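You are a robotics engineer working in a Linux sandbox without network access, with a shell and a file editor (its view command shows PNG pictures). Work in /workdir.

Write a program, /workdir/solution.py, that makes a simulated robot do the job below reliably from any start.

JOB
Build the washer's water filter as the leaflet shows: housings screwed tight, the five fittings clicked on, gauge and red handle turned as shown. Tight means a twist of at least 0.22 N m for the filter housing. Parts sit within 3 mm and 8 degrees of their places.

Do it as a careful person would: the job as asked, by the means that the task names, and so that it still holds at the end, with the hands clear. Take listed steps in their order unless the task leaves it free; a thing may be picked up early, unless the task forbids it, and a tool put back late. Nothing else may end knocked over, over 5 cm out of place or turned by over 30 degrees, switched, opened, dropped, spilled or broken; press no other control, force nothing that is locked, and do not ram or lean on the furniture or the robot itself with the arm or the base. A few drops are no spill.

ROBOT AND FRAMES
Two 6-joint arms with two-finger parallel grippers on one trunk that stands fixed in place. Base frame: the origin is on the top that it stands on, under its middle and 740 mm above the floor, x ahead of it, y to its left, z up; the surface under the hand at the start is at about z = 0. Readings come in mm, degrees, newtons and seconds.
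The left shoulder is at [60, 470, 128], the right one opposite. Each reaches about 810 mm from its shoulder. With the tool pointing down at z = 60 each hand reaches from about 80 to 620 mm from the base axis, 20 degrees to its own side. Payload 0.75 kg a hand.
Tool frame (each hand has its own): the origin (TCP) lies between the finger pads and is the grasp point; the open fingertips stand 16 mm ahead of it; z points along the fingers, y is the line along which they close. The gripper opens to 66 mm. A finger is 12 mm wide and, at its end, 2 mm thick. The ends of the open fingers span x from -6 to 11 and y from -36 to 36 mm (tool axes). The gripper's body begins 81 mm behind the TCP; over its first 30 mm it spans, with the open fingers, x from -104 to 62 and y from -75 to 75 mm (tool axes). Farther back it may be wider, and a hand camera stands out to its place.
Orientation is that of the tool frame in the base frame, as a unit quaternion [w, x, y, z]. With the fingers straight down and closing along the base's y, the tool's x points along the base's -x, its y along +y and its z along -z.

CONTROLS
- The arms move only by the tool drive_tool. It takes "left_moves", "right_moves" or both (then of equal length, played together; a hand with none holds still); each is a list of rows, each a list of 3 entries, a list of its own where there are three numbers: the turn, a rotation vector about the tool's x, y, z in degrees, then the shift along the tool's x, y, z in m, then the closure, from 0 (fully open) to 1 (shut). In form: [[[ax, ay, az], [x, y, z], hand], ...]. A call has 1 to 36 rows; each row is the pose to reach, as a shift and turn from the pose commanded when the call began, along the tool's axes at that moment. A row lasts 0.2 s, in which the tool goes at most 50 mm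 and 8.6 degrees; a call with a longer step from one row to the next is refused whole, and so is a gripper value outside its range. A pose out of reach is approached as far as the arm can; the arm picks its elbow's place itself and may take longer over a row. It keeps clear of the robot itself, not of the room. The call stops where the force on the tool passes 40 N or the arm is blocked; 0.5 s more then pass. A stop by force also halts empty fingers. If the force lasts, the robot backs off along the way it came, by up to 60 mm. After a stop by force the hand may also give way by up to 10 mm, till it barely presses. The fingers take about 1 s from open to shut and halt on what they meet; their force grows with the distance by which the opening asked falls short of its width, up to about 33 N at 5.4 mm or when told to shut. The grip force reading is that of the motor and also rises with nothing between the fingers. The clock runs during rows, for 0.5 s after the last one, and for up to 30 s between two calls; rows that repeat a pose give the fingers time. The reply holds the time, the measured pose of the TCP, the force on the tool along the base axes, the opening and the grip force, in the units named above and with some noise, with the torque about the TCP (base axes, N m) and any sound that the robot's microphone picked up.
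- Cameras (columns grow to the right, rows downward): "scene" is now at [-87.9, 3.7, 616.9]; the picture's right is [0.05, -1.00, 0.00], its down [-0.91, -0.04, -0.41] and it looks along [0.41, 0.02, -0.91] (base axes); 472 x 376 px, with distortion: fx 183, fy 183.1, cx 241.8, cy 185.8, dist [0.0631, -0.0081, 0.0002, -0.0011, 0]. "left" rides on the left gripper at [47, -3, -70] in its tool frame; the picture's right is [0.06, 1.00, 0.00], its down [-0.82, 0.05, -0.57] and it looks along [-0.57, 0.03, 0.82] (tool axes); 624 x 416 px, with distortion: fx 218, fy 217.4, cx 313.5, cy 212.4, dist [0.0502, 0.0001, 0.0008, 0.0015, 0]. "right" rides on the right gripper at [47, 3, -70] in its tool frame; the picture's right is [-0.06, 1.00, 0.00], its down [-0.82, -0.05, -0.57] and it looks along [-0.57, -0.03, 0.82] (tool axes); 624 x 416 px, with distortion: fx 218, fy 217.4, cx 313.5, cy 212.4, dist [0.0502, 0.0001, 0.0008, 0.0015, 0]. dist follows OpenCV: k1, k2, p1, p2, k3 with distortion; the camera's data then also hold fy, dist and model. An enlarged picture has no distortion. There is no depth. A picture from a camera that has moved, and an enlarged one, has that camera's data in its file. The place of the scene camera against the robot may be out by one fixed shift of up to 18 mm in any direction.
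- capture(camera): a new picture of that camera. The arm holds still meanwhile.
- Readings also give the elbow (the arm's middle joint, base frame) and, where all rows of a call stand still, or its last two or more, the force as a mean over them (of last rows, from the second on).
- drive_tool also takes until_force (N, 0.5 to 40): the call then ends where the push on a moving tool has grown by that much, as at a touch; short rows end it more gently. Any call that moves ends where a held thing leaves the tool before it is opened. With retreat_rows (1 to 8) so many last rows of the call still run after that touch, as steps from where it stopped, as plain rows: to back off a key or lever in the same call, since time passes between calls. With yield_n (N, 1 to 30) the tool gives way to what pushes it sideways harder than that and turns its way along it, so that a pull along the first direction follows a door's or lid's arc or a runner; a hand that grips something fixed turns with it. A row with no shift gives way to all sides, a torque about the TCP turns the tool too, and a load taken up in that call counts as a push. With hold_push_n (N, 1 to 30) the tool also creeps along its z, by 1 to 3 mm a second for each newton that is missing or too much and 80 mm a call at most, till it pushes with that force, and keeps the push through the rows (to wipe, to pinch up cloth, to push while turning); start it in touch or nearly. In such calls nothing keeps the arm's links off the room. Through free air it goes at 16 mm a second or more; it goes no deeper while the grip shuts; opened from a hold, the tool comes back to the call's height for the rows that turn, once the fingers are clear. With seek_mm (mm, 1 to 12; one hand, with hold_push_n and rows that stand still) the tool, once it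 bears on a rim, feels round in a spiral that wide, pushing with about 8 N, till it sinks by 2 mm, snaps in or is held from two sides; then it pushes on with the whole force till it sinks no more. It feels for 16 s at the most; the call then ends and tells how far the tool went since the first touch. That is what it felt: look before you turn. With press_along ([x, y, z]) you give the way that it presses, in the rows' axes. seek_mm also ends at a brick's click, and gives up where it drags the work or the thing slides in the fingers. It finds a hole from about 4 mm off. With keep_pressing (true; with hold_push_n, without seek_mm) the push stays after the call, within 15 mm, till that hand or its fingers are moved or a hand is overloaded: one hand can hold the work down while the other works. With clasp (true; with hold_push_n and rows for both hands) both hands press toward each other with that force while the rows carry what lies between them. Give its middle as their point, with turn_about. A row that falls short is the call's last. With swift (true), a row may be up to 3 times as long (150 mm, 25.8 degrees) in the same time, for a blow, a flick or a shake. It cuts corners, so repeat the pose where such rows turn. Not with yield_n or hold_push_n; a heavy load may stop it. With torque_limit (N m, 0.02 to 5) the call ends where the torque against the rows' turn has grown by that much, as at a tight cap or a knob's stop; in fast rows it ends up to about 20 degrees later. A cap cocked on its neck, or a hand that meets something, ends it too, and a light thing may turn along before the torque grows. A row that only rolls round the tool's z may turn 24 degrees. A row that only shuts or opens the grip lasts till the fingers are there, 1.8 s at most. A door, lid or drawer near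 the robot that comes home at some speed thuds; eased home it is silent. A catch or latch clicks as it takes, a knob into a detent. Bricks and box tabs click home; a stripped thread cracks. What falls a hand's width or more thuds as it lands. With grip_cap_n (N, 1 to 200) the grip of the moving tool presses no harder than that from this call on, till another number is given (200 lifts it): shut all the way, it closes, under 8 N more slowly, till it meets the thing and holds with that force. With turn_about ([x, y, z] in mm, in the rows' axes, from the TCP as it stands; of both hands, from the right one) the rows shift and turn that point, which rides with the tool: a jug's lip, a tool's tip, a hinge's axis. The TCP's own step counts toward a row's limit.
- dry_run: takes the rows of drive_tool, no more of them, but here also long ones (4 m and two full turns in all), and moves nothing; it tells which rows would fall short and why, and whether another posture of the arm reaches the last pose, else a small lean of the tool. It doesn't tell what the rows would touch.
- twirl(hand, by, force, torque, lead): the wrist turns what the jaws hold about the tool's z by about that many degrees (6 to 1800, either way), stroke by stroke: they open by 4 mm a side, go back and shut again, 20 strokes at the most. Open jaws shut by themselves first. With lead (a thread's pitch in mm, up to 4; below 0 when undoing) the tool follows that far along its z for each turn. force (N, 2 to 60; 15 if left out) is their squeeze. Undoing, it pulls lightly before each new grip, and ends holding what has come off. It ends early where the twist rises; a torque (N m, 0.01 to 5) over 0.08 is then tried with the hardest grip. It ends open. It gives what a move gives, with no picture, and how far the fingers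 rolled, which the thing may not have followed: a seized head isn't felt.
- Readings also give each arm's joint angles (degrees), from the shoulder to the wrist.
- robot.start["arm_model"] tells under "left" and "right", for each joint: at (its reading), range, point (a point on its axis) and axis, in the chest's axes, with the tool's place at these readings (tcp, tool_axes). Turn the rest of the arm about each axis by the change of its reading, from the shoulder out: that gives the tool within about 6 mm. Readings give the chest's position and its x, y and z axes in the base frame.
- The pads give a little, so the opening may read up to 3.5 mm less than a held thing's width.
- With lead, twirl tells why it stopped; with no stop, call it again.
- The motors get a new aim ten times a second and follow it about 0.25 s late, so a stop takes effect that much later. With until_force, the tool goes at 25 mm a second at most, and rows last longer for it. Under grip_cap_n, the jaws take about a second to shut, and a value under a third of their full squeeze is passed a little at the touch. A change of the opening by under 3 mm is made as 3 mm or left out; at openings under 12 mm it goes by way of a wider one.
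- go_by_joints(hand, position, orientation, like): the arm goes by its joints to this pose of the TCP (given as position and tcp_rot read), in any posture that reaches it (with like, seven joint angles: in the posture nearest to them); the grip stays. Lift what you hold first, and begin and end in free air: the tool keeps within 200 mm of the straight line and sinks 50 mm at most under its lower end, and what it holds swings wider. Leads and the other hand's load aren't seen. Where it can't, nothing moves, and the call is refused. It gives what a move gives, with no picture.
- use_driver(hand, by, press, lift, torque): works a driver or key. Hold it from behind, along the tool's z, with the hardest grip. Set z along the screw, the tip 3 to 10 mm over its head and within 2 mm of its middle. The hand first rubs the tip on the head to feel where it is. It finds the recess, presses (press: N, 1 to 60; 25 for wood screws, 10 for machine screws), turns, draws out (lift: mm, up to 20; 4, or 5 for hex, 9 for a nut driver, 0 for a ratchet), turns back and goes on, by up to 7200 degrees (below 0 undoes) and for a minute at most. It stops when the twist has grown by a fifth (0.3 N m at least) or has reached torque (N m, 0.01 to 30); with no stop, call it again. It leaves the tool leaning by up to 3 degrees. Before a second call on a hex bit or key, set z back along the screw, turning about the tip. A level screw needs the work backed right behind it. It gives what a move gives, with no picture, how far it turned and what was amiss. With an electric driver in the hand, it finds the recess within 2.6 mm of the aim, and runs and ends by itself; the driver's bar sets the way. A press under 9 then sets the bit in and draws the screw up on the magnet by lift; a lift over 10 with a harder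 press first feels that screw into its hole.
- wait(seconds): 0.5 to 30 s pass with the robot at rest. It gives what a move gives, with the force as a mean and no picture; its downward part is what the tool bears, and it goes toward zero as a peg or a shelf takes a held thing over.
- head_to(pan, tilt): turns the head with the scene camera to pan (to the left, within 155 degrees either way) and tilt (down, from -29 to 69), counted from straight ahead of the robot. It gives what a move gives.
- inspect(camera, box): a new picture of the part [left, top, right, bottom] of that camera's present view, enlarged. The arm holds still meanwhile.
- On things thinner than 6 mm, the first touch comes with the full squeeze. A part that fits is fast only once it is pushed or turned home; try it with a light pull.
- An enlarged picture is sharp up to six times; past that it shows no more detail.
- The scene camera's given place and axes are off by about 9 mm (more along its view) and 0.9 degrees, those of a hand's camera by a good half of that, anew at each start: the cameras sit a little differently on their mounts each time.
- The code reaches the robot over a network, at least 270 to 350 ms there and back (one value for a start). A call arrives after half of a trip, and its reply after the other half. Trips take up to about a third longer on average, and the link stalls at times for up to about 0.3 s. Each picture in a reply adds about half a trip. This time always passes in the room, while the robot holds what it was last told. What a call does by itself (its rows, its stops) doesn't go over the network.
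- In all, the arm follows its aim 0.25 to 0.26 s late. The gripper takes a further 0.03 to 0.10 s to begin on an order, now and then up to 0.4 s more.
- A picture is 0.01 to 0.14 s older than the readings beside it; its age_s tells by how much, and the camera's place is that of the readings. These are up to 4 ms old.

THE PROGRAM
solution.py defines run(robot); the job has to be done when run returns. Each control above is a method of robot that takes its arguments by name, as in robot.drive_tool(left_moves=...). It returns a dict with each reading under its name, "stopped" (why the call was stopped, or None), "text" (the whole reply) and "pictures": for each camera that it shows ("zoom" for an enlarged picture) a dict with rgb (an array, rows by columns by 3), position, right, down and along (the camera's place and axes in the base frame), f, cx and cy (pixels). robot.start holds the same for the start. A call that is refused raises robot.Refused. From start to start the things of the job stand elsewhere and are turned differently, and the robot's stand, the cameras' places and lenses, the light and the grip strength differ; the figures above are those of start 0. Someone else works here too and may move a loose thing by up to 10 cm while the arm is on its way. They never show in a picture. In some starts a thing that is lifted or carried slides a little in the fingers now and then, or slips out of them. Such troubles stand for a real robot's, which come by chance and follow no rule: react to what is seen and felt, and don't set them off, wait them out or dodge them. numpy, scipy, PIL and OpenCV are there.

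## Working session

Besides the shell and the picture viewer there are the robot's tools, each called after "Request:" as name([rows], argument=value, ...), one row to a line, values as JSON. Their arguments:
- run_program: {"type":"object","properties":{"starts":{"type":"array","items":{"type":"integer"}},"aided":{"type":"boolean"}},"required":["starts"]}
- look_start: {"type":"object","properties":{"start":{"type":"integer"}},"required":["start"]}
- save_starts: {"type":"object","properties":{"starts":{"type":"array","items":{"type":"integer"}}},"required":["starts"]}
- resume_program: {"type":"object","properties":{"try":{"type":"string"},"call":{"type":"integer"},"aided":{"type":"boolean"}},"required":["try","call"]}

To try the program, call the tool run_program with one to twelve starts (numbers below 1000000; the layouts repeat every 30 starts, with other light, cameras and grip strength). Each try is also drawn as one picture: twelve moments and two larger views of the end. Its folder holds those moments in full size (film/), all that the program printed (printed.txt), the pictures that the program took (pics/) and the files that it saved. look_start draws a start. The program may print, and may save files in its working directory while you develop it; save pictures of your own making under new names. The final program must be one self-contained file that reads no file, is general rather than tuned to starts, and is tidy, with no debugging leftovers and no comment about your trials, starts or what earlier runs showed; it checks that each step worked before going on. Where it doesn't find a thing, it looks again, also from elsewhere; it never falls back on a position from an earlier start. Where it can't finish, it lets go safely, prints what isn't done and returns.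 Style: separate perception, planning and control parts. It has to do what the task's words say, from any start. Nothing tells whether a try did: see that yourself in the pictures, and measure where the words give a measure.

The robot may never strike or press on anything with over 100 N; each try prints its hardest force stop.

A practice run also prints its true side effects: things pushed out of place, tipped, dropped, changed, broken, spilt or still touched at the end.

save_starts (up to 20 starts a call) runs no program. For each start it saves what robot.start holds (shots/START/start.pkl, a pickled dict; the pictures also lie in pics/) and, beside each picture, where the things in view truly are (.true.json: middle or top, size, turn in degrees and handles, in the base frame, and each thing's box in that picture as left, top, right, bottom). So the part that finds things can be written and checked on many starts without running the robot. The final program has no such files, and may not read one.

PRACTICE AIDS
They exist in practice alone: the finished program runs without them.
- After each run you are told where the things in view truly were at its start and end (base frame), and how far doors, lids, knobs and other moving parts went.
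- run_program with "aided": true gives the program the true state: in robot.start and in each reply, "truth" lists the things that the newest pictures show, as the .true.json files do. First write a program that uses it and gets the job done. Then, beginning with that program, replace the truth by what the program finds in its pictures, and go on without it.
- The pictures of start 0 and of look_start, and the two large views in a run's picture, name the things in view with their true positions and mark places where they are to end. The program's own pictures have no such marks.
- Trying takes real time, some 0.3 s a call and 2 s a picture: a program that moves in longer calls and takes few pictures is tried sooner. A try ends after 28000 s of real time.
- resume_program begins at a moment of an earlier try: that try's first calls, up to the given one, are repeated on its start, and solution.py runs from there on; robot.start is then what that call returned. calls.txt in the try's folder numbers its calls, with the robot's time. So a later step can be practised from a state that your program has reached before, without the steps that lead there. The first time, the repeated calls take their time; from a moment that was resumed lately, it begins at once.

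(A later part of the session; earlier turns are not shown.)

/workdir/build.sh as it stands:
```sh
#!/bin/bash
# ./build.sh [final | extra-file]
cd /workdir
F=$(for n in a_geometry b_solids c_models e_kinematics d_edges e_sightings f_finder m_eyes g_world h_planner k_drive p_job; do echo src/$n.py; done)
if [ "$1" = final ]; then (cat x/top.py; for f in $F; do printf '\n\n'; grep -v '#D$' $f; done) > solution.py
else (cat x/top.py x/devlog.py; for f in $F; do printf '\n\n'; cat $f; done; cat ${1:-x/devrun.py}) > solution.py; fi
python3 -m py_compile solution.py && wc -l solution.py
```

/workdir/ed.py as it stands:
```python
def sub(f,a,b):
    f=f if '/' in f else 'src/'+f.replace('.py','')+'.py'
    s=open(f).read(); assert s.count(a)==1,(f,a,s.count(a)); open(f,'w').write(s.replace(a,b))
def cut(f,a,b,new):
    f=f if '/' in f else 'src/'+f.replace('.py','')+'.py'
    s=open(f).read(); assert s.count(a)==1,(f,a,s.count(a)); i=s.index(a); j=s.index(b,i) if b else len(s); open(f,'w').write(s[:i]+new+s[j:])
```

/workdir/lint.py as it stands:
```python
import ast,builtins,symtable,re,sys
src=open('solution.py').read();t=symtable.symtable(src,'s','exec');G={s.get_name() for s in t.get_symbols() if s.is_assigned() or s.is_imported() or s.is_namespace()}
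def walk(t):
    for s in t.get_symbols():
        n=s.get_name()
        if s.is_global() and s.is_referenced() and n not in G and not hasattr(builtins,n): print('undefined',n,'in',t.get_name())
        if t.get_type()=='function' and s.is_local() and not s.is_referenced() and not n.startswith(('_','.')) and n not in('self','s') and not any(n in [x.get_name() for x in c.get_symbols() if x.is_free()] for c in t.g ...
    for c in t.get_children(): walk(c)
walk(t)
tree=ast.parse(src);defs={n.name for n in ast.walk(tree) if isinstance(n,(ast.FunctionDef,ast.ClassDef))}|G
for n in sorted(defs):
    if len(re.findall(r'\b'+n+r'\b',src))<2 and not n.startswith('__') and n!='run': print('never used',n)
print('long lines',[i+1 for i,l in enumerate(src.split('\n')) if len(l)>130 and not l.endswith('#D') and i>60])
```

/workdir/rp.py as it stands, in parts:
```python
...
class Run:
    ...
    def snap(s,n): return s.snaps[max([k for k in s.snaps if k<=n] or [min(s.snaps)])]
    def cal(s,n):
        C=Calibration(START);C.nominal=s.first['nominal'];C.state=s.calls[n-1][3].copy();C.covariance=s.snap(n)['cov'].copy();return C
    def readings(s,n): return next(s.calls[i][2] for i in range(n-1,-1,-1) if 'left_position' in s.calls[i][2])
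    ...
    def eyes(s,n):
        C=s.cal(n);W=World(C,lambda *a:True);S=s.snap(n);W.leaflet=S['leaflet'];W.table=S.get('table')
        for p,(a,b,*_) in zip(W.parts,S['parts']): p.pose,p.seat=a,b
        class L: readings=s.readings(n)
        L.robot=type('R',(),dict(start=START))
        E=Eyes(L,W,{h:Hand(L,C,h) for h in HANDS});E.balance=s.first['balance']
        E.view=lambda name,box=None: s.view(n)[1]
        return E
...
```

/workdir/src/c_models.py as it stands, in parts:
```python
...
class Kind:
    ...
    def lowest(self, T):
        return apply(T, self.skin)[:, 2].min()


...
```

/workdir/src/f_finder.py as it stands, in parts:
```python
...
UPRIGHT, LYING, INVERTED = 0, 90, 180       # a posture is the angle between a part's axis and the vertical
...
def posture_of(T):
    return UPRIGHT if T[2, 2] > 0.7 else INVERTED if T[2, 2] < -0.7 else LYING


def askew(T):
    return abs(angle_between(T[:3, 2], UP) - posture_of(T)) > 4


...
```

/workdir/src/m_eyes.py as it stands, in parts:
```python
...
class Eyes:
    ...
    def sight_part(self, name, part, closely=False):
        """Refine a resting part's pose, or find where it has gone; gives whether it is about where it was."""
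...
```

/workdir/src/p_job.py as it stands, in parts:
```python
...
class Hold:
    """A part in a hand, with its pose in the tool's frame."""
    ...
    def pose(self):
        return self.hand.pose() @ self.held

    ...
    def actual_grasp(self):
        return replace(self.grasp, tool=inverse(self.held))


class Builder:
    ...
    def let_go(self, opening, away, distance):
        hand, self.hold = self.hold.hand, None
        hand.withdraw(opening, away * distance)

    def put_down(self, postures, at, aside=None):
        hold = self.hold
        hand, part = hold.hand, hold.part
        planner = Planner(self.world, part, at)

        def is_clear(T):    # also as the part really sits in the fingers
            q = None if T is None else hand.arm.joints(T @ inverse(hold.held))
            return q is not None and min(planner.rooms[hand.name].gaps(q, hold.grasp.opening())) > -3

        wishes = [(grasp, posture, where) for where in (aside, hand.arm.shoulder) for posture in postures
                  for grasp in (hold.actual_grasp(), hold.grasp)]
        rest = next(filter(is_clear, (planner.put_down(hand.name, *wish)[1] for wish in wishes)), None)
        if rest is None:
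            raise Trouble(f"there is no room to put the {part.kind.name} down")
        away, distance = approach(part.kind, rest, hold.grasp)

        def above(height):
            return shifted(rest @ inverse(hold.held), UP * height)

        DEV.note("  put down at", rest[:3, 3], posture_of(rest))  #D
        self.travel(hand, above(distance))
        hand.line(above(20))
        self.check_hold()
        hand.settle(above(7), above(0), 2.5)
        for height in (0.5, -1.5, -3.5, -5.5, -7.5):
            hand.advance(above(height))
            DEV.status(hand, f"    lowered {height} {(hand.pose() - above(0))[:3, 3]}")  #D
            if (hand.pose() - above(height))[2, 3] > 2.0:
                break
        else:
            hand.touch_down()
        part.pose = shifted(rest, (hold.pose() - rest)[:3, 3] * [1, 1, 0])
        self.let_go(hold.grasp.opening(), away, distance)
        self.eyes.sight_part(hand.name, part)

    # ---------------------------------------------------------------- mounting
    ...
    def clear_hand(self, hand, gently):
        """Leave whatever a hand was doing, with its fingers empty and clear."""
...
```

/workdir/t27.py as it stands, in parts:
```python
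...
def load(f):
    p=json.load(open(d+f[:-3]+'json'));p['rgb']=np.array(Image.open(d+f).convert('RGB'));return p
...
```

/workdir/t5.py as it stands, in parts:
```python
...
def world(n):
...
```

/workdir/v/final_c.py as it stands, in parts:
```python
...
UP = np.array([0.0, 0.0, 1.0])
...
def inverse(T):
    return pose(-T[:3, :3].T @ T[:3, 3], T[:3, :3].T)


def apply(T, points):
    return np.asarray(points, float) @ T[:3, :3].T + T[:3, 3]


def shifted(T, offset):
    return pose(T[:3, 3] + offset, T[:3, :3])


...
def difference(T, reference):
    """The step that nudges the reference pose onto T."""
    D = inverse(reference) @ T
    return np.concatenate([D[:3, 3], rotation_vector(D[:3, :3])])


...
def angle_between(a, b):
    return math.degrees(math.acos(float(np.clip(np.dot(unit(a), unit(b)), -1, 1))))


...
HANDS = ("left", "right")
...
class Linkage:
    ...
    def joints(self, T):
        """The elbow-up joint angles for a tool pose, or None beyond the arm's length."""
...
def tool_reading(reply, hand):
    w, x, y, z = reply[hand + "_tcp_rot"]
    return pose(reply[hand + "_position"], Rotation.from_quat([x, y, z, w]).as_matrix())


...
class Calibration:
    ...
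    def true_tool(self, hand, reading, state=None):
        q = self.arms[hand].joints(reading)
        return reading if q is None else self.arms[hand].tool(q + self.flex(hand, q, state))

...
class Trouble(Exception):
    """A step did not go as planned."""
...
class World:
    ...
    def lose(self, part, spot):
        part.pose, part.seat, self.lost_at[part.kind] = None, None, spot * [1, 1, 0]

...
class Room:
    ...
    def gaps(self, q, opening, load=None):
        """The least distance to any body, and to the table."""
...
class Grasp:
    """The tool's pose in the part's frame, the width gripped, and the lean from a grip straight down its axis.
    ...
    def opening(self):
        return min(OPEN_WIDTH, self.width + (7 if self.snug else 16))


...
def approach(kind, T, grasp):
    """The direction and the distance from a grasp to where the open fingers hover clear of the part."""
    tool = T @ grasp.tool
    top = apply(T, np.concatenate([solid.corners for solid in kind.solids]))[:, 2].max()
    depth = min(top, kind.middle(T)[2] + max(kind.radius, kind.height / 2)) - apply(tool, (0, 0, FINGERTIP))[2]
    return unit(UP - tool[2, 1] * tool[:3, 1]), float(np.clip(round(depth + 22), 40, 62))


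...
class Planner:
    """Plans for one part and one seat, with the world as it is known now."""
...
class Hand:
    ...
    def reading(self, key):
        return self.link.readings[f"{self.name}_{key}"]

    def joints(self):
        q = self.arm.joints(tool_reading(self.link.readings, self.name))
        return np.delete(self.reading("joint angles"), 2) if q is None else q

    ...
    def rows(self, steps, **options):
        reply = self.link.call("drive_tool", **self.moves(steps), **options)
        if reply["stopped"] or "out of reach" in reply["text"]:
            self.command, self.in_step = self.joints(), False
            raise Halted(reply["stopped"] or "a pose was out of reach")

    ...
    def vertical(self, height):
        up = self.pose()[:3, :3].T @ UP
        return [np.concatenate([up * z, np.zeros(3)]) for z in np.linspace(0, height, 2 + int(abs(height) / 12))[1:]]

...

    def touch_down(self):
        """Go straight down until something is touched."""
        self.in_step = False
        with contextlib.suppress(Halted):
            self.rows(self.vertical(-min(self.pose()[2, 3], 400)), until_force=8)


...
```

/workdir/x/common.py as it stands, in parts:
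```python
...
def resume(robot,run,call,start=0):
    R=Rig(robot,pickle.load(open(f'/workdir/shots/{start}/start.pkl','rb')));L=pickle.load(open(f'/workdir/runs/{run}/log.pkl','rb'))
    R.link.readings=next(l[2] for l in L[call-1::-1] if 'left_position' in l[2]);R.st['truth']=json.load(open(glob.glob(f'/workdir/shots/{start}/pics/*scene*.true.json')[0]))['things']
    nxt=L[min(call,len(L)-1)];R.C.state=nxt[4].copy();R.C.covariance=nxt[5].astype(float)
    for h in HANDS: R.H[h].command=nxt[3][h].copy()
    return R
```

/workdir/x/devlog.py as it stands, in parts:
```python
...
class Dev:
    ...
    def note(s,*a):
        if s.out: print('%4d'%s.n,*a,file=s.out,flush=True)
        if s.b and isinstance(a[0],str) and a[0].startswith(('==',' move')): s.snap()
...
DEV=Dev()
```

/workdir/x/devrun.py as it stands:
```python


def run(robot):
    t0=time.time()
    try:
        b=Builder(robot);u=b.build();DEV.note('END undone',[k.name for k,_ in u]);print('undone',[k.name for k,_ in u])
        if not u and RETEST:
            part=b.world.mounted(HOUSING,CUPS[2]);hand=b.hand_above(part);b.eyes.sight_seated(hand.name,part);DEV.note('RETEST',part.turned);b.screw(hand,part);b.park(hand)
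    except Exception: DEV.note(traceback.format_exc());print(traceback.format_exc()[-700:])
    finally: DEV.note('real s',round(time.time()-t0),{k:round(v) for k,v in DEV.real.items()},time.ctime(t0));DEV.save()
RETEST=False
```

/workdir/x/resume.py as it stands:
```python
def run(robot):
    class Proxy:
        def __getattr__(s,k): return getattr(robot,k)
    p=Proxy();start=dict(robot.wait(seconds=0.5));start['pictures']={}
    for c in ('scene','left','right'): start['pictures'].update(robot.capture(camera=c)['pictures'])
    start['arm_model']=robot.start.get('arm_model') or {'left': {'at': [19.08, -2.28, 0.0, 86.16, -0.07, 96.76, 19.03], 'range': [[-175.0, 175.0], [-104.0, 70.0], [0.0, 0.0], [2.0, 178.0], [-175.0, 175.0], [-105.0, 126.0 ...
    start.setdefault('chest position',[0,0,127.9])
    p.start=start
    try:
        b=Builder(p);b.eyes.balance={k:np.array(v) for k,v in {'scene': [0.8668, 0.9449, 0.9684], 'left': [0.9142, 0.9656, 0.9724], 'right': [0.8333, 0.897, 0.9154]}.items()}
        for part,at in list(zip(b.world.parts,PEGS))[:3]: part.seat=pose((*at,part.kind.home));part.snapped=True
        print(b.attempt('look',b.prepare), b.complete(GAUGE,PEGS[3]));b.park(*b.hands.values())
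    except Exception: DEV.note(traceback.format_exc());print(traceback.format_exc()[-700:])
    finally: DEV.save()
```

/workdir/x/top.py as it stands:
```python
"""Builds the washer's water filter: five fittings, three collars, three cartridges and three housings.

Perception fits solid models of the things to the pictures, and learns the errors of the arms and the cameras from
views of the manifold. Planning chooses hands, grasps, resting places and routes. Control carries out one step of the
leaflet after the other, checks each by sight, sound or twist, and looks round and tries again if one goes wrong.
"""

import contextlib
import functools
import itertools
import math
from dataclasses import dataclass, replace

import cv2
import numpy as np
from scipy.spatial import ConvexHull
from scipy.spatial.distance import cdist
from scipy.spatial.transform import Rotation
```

```bash
cd /workdir && python3 - <<'EOF'
from rp import *
import glob
R=Run('041_start224')
for n in list(range(205,210))+list(range(260,266)):
    c=R.calls[n-1]
    if c[0]!='dry_run': print(n,c[0],c[1],c[2].get('right_position'),c[2].get('right_wrist_force'),c[2].get('right_width'))
for d in sorted(glob.glob('runs/0[234]*_start*/log.pkl')):
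    try: calls,_=pickle.load(open(d,'rb'))
    except Exception: continue
    for i,c in enumerate(calls):
        if c[1].get('until_force'):
            prev=next(calls[j][2] for j in range(i-1,-1,-1) if 'left_position' in calls[j][2])
            h=max(HANDS,key=lambda h:-c[2][h+'_position'][2])
            print(d[5:-8],i+1,h,prev[h+'_position'][2],'->',c[2][h+'_position'][2],prev[h+'_wrist_force'],c[2][h+'_wrist_force'],(c[2].get('stopped') or '')[:18],calls[i+1][2].get('heard'),calls[i+2][2].get('heard'))
EOF
```

```text
205 drive_tool {} [482.8, -224.5, 18.2] [0.9, 0.5, 4.2] 64.0
206 drive_tool {} [482.7, -224.6, 17.9] [2.9, 2.0, 8.0] 47.0
207 drive_tool {} [480.8, -221.9, 60.6] [-0.3, -1.3, -7.1] 47.0
208 capture {'camera': 'right'} None None None
262 drive_tool {'until_force': 8} [482.3, -220.7, 151.7] [-0.4, 0.2, -1.6] 47.0
263 drive_tool {} [482.2, -220.8, 151.7] [9.6, 6.3, 3.5] 62.9
264 drive_tool {} [481.4, -220.9, 203.2] [-11.6, -7.9, -7.7] 62.9
265 go_by_joints {'hand': 'right', 'position': [480.3651161985531, -221.7777710854722, 218.32803553865125], 'orientation': [np.float64(0.01912410957257173), np.float64(-0.30220211018101584), np.float64(0.9521637930302521), np.float64(-0.04113713987919543)], 'like': [32.657933527756136, 26.77741807213286, 0.0, 53.87880320929857, -5.178757449858072, 98.41477411477766, -3.3592530906121096]} [481.6, -220.9, 203.9] [10.6, 7.4, 4.1] 62.9
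037_start93 609 left 50.2 -> 50.2 [-1.9, -0.8, 0.3] [0.1, 2.1, -0.2] stopped in row 2 ( None None
041_start224 262 right 153.5 -> 151.7 [-0.2, -0.3, -2.1] [-0.4, 0.2, -1.6] stopped in row 1 ( thud None
```

```bash
cd /workdir && python3 - <<'EOF'
from ed import *
cut('k_drive','    def touch_down(self):',None,'''    def touch_down(self, free=0.0):
        """Go straight down through the free room, and on until something is touched."""
        self.in_step = False
        with contextlib.suppress(Halted):
            if free:
                self.rows(self.vertical(-free))
            self.rows(self.vertical(-40), until_force=8)
''')
cut('p_job','    def put_down(self, postures, at, aside=None):','        away, distance = approach(part.kind, rest, hold.grasp)','''    def resting_place(self, postures, at, aside):
        """Where the held part is to rest, and its pose as it is let go, which differs if it hangs askew."""
        hold = self.hold
        hand, kind = hold.hand, hold.part.kind
        planner, grasps = Planner(self.world, hold.part, at), (hold.actual_grasp(), hold.grasp)
        for where, posture, grasp in itertools.product((aside, hand.arm.shoulder), postures, grasps):
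            rest = planner.put_down(hand.name, grasp, posture, where)[1]
            if rest is None:
                continue
            hanging = rest @ grasp.tool @ hold.held
            settles = posture == LYING or angle_between(hanging[:3, 2], rest[:3, 2]) < 6
            for release in [rest] + [shifted(hanging, UP * max(0.0, -kind.lowest(hanging)))] * int(settles):
                q = hand.arm.joints(release @ inverse(hold.held))
                if q is not None and min(planner.rooms[hand.name].gaps(q, hold.grasp.opening())) > -3:
                    return rest, release
        raise Trouble(f"there is no room to put the {kind.name} down")

    def put_down(self, postures, at, aside=None):
        hold = self.hold
        hand, part = hold.hand, hold.part
        rest, release = self.resting_place(postures, at, aside)
''')
sub('p_job','''            return shifted(rest @ inverse(hold.held), UP * height)

        DEV.note("  put down at", rest[:3, 3], posture_of(rest))  #D''','''            return shifted(release @ inverse(hold.held), UP * height)

        DEV.note("  put down at", rest[:3, 3], posture_of(rest), difference(release, rest))  #D''')
sub('p_job','''        part.pose = shifted(rest, (hold.pose() - rest)[:3, 3] * [1, 1, 0])
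        self.let_go(hold.grasp.opening(), away, distance)
        self.eyes.sight_part(hand.name, part)
''','''        part.pose = shifted(rest, (hold.pose() - release)[:3, 3] * [1, 1, 0])
        self.let_go(hold.grasp.opening(), away, distance)
        self.eyes.sight_part(hand.name, part)

    def lower(self, hold):
        """Bring a held part straight down onto whatever is below it."""
        hand, room, load = hold.hand, self.room(hold.hand), apply(hold.held, hold.part.kind.skin)

        def is_free(depth):
            q = hand.arm.joints(shifted(hand.pose(), -UP * depth))
            return q is not None and min(room.gaps(q, hand.reading("width"), load)) > 4

        hand.touch_down(max(itertools.takewhile(is_free, range(0, 400, 4)), default=0))
''')
sub('p_job','''            hand.touch_down()
            self.world.lose(hold.part, hand.pose()[:3, 3])''','''            self.lower(hold)
            self.world.lose(hold.part, hand.pose()[:3, 3])''')
EOF
./build.sh && python3 lint.py | grep -v unused; for r in 231:150:200 231:670:890 231:1185:1200 226:145:160; do IFS=: read a b c <<< "$r"; echo "--- $a"; awk -v b=$b -v c=$c '$1>=b && $1<=c' runs/041_start$a/log.txt | grep -vE "settle|manifold (left|right)|lowered|push " | cut -c1-170 | head -32; done
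```

```text
2487 solution.py
long lines [62, 2484]
--- 231
 150  move valve handle right lean 90 cost 23.0 -> 90
 152     part [(483, 0.44, 0.73), (487, 0.43, 0.5)] [-2.91 11.39 -1.87  4.32  5.48  6.93] err [-1.1 -0.3  5.1] tilt 90/115
 155     part [(576, 0.54, 0.53)] [-0.89 -1.85  0.17  2.86  2.48  9.54] err [-0.8  0.7  2.8] tilt 90/117
 159   gripped F [3.5, -1.2, 6.9] Tz 0.23 w 33.0 33.4
 159 TROUBLE the fingers closed to 33.0 mm on the valve handle
 172     manifold scene 0.88 422 px 14 [ 0.42 -0.19 -0.02  0.03 -0.07  0.04]
 175  move valve handle right lean 48 cost 9.0 -> 0
 177     part [(427, 0.39, 0.76), (392, 0.36, 0.58)] [-0.39 -2.4  -1.75  0.42  1.37 -3.03] err [ 0.9  0.8 -3. ] tilt 90/90
 180     part [(481, 0.43, 0.69)] [-0.08  0.25 -0.42  0.21  0.12 -0.43] err [ 0.8  1.3 -2.8] tilt 90/90
 183   gripped F [4.2, -2.4, 7.1] Tz 0.22 w 47.2 32.8
 185     held 0.62 106 [ 0.12  0.2   0.66  0.19 -0.27  1.95] g [19.22 -0.05 23.6 ]
 186   put down at [ 450. -270.    0.] 0
 188    !! drive_tool stopped in row 5 (right hand): the held thing left the tool; the commanded pose is now the measured one None
 188 TROUBLE stopped in row 5 (right hand): the held thing left the tool; the commanded pose is now the measured one
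 192    MOVED valve handle [416.0, -195.0, 12.0] tilt 122 by 999
 200     manifold scene 0.88 420 px 12 [ 0.18  0.   -0.02  0.04 -0.03  0.01]
 200     found valve handle 90 [ 420. -198.    9.] 717 0.54 0.63 err [ 3.6 -2.8 -3.3] tilt 122/123
--- 231
 672   gripped F [1.8, -2.0, 6.2] Tz 0.04 w 3.0 33.4
 674     held 0.89 178 [ 0.4   0.28 -0.99 -0.28  0.08  0.02] g [  3.59 -24.66  19.73]
 675   put down at [210. -90.   0.] 0
 676    !! drive_tool stopped in row 19 (left hand): the held thing left the tool; the commanded pose is now the measured one None
 676 TROUBLE stopped in row 19 (left hand): the held thing left the tool; the commanded pose is now the measured one
 681    MOVED sealing collar [85.0, -57.0, 27.0] tilt 90 by 243
 689     manifold scene 0.92 283 px 12 [ 0.41  0.55  0.11 -0.13 -0.05  0.17]
 689     found collar 0 [211. 432.   5.] 834 0.6 0.94 err [-1.1 -2.1  0.2] tilt 0/0
 689     found collar 0 [ 64. 186.   5.] 575 0.6 0.91 err [-0.7 -2.4  0. ] tilt 0/0
 689     found collar 90 [ 85. -60.  27.] 480 0.53 0.65 err [ 0.2 -2.7  0.2] tilt 90/90
 733  move collar left lean 0 cost 9.4 -> 0
 735     part [(578, 0.65, 0.74)] [ 0.87  1.14 -0.01  0.04 -0.04 -0.01] err [ 0.1 -1.3  0. ] tilt 0/0
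 738     part [(577, 0.66, 0.79)] [-0.01 -0.19  0.02  0.08 -0.07 -0.01] err [ 0.1 -1.5  0.1] tilt 0/0
 741   gripped F [1.5, -2.4, 10.4] Tz 0.03 w 3.5 33.4
 743     held 0.9 188 [ 0.23  0.98 -0.35  0.11  0.43 -0.13] g [  3.62 -24.79  19.66]
 747   put down at [210. -60.   0.] 0
 750     held 0.93 191 [ 0.01  0.04 -0.07  0.08  0.08 -0.  ] g [  3.66 -24.78  19.73]
 758     part [(619, 0.69, 0.73)] [-0.53  0.05  0.67 -0.01 -0.01 -0.  ] err [ 0.2 -0.5  0. ] tilt 0/0
 758  move collar right lean 0 cost 5.7 -> None
 763     part [(685, 0.74, 0.64)] [-0.26  0.92  1.24 -0.03 -0.02 -0.01] err [-0.7 -0.2  1.3] tilt 0/0
 766     part [(662, 0.75, 0.72)] [ 0.12  0.34 -0.11 -0.02 -0.04  0.  ] err [-1.   0.   1.1] tilt 0/0
 769   gripped F [0.2, 3.4, 9.5] Tz 0.01 w 3.5 32.7
 771     held 0.8 175 [-1.01  0.17 -0.23 -0.44 -0.17 -0.14] g [  3.16 -24.86  19.42]
 773     held 0.74 159 [ 0.08 -0.06 -0.09 -0.34 -0.1   0.01] g [  3.08 -24.92  19.51]
 773     miss [-2.03  0.62 16.43 -0.39  0.15  0.41]
 775     held 0.74 158 [ 0.02 -0.03 -0.09 -0.08  0.12  0.01] g [  3.07 -24.95  19.6 ]
 775     miss [-1.51  0.9   4.72  0.01  0.39  0.14]
 788     seated 0.93 117 [-0.25 -0.1   1.38  0.86  1.69 -0.01] 0.57 TRUE xy [-0.1 -0.1] z [34.0, 43.0] yaw -23 tilt 0 mani [353.0, -12.0] 102.0
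 788 == collar (0.0, 28.0)
 815  move collar left lean 0 cost 6.5 -> None
 817     part [(578, 0.69, 0.73)] [ 2.87  1.13  0.43 -0.02  0.06  0.01] err [ 1.8 -0.9  0.7] tilt 0/0
 820     part [(593, 0.72, 0.86)] [-0.04  0.1   0.13 -0.04  0.07  0.01] err [ 1.8 -0.8  0.8] tilt 0/0
--- 231
1188     part [(1825, 0.6, 0.92), (1343, 0.48, 0.23)] [-0.91 -0.26  0.43 -0.37  0.1   0.  ] err [-0.5 -0.9  0.4] tilt 0/0
1188  move housing right lean 0 cost 3.7 -> None
1194    MOVED filter housing [164.0, -170.0, 46.0] tilt 0 by 66
1194     part [(-2452, -0.54, 0.0), (-2500, -0.53, 0.0)] [ -12.56   12.11   92.05   -0.   -180.      0.  ] err [27.7 44.3  0.4] tilt 0/179
1194     searched -2500 -0.53 0.0 [ -12.56   12.11   92.05   -0.   -180.      0.  ] err [27.7 44.3  0.4] tilt 0/179
1194 TROUBLE the housing is not where it was
--- 226
 154  move inlet coupling right lean 65 cost 5.3 -> 90
 156    MOVED inlet coupling [159.0, -315.0, 13.0] tilt 90 by 86
 156     part [(-462, -0.51, 0.0)] [ 8.02 -0.05 14.96 -0.   -0.86 -0.  ] err [ 45.  -63.7  -0.5] tilt 90/89
 156     searched -462 -0.51 0.0 [ 8.02 -0.05 14.96 -0.   -0.86 -0.  ] err [ 45.  -63.7  -0.5] tilt 90/89
 156 TROUBLE the inlet coupling is not where it was
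```

```bash
cd /workdir && awk '$1>=835 && $1<=1000' runs/041_start231/log.txt | grep -vE "settle|manifold (left|right)|lowered|push " | cut -c1-170 | head -40; sed -n 62p solution.py | wc -c
```

```text
 839     seated 0.81 94 [ 0.19 -1.57  1.6  -8.75  0.93 -0.08] 0.57 TRUE xy [-0.   0.6] z [34.0, 43.0] yaw 89 tilt 0 mani [353.0, -12.0] 102.0
 839 == collar (88.0, 28.0)
 851  move collar left lean -42 cost 12.4 -> 0
 854     part [(620, 0.48, 0.57)] [ 1.43  0.65  0.34 -0.34  0.39 -0.  ] err [-0.4 -1.3  0.9] tilt 90/90
 857     part [(-157, -0.17, 0.0)] [-0.4   0.39 -0.19  0.01  0.43 -0.  ] err [-9.3 11.3  1.3] tilt 90/90
 857     searched 384 0.41 0.54 [-14.59  -0.27  -0.09  -0.3    0.7   -0.02] err [-1.1 -0.3  0.7] tilt 90/89
 875  move collar left lean -42 cost 12.3 -> 0
 878     part [(642, 0.48, 0.56)] [-1.31  0.06  0.11 -0.29 -0.25 -0.  ] err [-0.3 -1.3  0.8] tilt 90/89
 881     part [(407, 0.44, 0.61)] [ 0.81 -1.56 -2.02 -0.27  5.33  0.04] err [-0.6 -1.5  0.2] tilt 93/89
 886   gripped F [0.7, -0.4, 3.4] Tz -0.08 w 0.0 26.2
 886 TROUBLE the fingers closed to 0.0 mm on the collar
 899     manifold scene 0.93 309 px 11 [-0.07 -0.12  0.21 -0.08 -0.05  0.1 ]
 902    MOVED sealing collar [86.0, -67.0, 27.0] tilt 101 by 244
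 907     found collar 90 [ 88. -64.  27.] 295 0.37 0.45 err [2.4 2.8 0.2] tilt 101/89
 921  move collar left lean 48 cost 14.0 -> 0
 924     part [(271, 0.44, 0.28)] [ 1.65 -0.79 -8.17 -0.04  1.21  0.  ] err [-2.6 -3.9 -0.6] tilt 101/89
 924     searched 358 0.53 0.55 [  1.97  -1.42  -4.01 -11.48  -4.82  -0.51] err [-0.8 -0.3 -0.4] tilt 101/78
 935  move collar right lean 42 cost 14.3 -> 0
 938     part [(301, 0.41, 0.55)] [-1.09  2.26 -0.85 -0.02  0.33  0.03] err [-0.5 -1.9  1.6] tilt 101/78
 941     part [(467, 0.5, 0.62)] [ 2.05 -2.   -1.17 -1.78 -1.14 -0.1 ] err [-1.6 -1.6  1.6] tilt 101/76
 944   gripped F [1.9, 3.4, 4.1] Tz 0.13 w 3.0 32.6
 946     held 0.53 155 [-0.82  4.51 -0.12 -0.46 -3.63  1.66] g [10.44 25.35 18.1 ]
 954   put down at [180.   0.   0.] 0
 957     held 0.79 235 [-0.13 -0.02 -0.19  0.29  0.49 -0.29] g [10.58 25.24 18.25]
 964     part [(843, 0.52, 0.87)] [ 0.55  1.91  1.86 -0.25 -0.39 -0.  ] err [-2.8  0.6  1.2] tilt 180/0
 972  move collar left lean 0 cost 5.8 -> None
 975     part [(611, 0.72, 0.72)] [-2.26  2.16 -1.14 -0.13  0.12 -0.35] err [-0.5 -1.6  0. ] tilt 180/0
 978     part [(587, 0.69, 0.76)] [-0.26 -0.24 -0.2  -0.    0.11 -0.19] err [-0.3 -1.3 -0.2] tilt 180/0
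 981   gripped F [-1.8, 6.2, 4.4] Tz 0.09 w 3.5 33.1
 983     held 0.81 167 [ 0.04 -1.28 -0.18  0.45 -0.17 -0.17] g [  3.64 -24.72  19.66]
 985     held 0.83 175 [-0.01  0.02 -0.07  0.35 -0.02 -0.01] g [  3.62 -24.71  19.73]
 985     miss [ 0.75 -1.47 17.3   0.5  -0.14  0.17]
 987     held 0.86 181 [ 0.02  0.   -0.01 -0.14 -0.09  0.01] g [  3.62 -24.73  19.74]
 987     miss [-0.27 -0.49  5.36  0.1  -0.03 -0.09]
1000     seated 0.97 106 [ 0.6   0.07  1.35 -1.92 -1.82  0.01] 0.47 TRUE xy [-0.2  0.4] z [34.0, 43.0] yaw 77 tilt 180 mani [353.0, -12.0] 102.0
1000 == sediment cartridge (-88.0, 28.0)
1000  move sediment cartridge right lean 0 cost 2.8 -> None
150
```

```bash
cd /workdir && sed -n '255,266p' runs/041_start224/calls.txt && python3 - <<'EOF'
from rp import *
R=Run('041_start224');S=R.snap(198);C=R.cal(208)
parts=[(None if p[0] is None else p[0].tolist(),None if p[1] is None else p[1].tolist()) for p in S['parts']]
held=inverse(C.true_tool('right',tool_reading(R.readings(206),'right')))@np.array(parts[1][0])
s=open('x/resume.py').read()
i=s.index("        b=Builder(p)");j=s.index("    except Exception")
s=s[:i]+f'''        b=Builder(p);b.eyes.balance={{k:np.array(v) for k,v in { {k:v.tolist() for k,v in S['balance'].items()}!r}.items()}}
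        b.calibration.state=np.array({C.state.tolist()!r});b.calibration.covariance=np.array({C.covariance.round(6).tolist()!r})
        b.world.leaflet=np.array({S['leaflet'].tolist()!r})
        for part,(a,c) in zip(b.world.parts,{parts!r}): part.pose,part.seat=None if a is None else np.array(a),None if c is None else np.array(c)
        held=np.array({held.tolist()!r});part=b.world.parts[1];part.pose=None;hand=b.hands['right'];hand.opening=0.0
        b.hold=Hold(hand,part,Grasp(inverse(held),48,90),held)
        print(hand.pose()[:3,3]);b.clear_hand(hand,False)
        for c in DEV.calls: print(c[0],c[2].get('right_position'),c[2].get('right_wrist_force'),c[2].get('right_width'),(c[2].get('stopped') or '')[:60],c[2].get('heard'))
'''+s[j:]
open('x/resume2.py','w').write(s)
EOF
./build.sh x/resume2.py
```

```text
255 290.7 s dry_run
256 291.0 s dry_run
257 291.3 s dry_run
258 291.7 s dry_run
259 292.0 s dry_run
260 292.3 s dry_run
261 292.6 s dry_run
262 293.9 s drive_tool
263 295.3 s drive_tool
264 297.1 s drive_tool
265 298.2 s go_by_joints
266 302.4 s drive_tool
2497 solution.py
```

Request:
resume_program(try="041_start224", call=261, aided=true)

```text
start 224: the program ran to its end; ended at 305 s after 9 calls; force stops 0; side effects: none; picture: runs/042_start224/film.png
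truly, at the start (base frame, mm): filter manifold middle [318.0, -29.0, 34.0], turned -100.0 degrees; sealing collar middle [197.0, 242.0, 5.0], turned -93.0 degrees; sediment cartridge middle [312.0, -303.0, 46.0], turned 47.0 degrees; sealing collar middle [416.0, 217.0, 5.0], turned -136.0 degrees; carbon cartridge middle [226.0, -388.0, 46.0], turned -115.0 degrees; sealing collar middle [276.0, 254.0, 5.0], turned -92.0 degrees; resin cartridge middle [118.0, -174.0, 46.0], turned -73.0 degrees; filter housing middle [495.0, 426.0, 27.0], turned -37.0 degrees; filter housing middle [514.0, 303.0, 27.0], turned 5.0 degrees; filter housing middle [273.0, 365.0, 27.0], turned 158.0 degrees; inlet coupling middle [190.0, -296.0, 13.0], turned 33.0 degrees; outlet coupling middle [539.0, -261.0, 13.0], turned -106.0 degrees; valve handle middle [471.0, -230.0, 12.0], turned 124.0 degrees; bleed cap middle [447.0, -338.0, 10.0], turned -161.0 degrees; pressure gauge middle [109.0, -10.0, 17.0], turned -67.0 degrees; filter leaflet middle [680.0, 38.0, 133.0], turned -83.0 degrees
truly, at the end (base frame, mm): filter manifold middle [318.0, -29.0, 34.0], turned -100.0 degrees; sealing collar middle [197.0, 242.0, 5.0], turned -93.0 degrees; sediment cartridge middle [312.0, -303.0, 46.0], turned 47.0 degrees; sealing collar middle [416.0, 217.0, 5.0], turned -136.0 degrees; carbon cartridge middle [226.0, -388.0, 46.0], turned -115.0 degrees; sealing collar middle [276.0, 254.0, 5.0], turned -92.0 degrees; resin cartridge middle [118.0, -174.0, 46.0], turned -73.0 degrees; filter housing middle [495.0, 426.0, 27.0], turned -37.0 degrees; filter housing middle [514.0, 303.0, 27.0], turned 5.0 degrees; filter housing middle [273.0, 365.0, 27.0], turned 158.0 degrees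; inlet coupling middle [306.0, 113.0, 59.0], turned -143.0 degrees; outlet coupling middle [539.0, -261.0, 13.0], turned -106.0 degrees; valve handle middle [471.0, -227.0, 12.0], turned 122.0 degrees; bleed cap middle [447.0, -338.0, 10.0], turned -161.0 degrees; pressure gauge middle [109.0, -10.0, 17.0], turned -67.0 degrees; filter leaflet middle [680.0, 38.0, 133.0], turned -83.0 degrees
[ 484.76 -220.88  155.47]
drive_tool [484.7, -222.3, 34.7] [2.3, 2.3, 3.6] 47.0  None
drive_tool [485.0, -222.6, 17.6] [-5.7, -3.8, -0.7] 47.0 stopped in row 3 (right hand): the force on the tool changed None
drive_tool [485.6, -223.6, 18.2] [-7.2, -4.8, -1.3] 62.9  None
drive_tool [482.6, -224.1, 52.6] [0.2, -1.1, -6.5] 62.9  None
go_by_joints [482.7, -223.9, 52.9] [1.2, 1.6, -1.4] 62.9  None
```

```bash
cd /workdir && ./build.sh
```

```text
2487 solution.py
```

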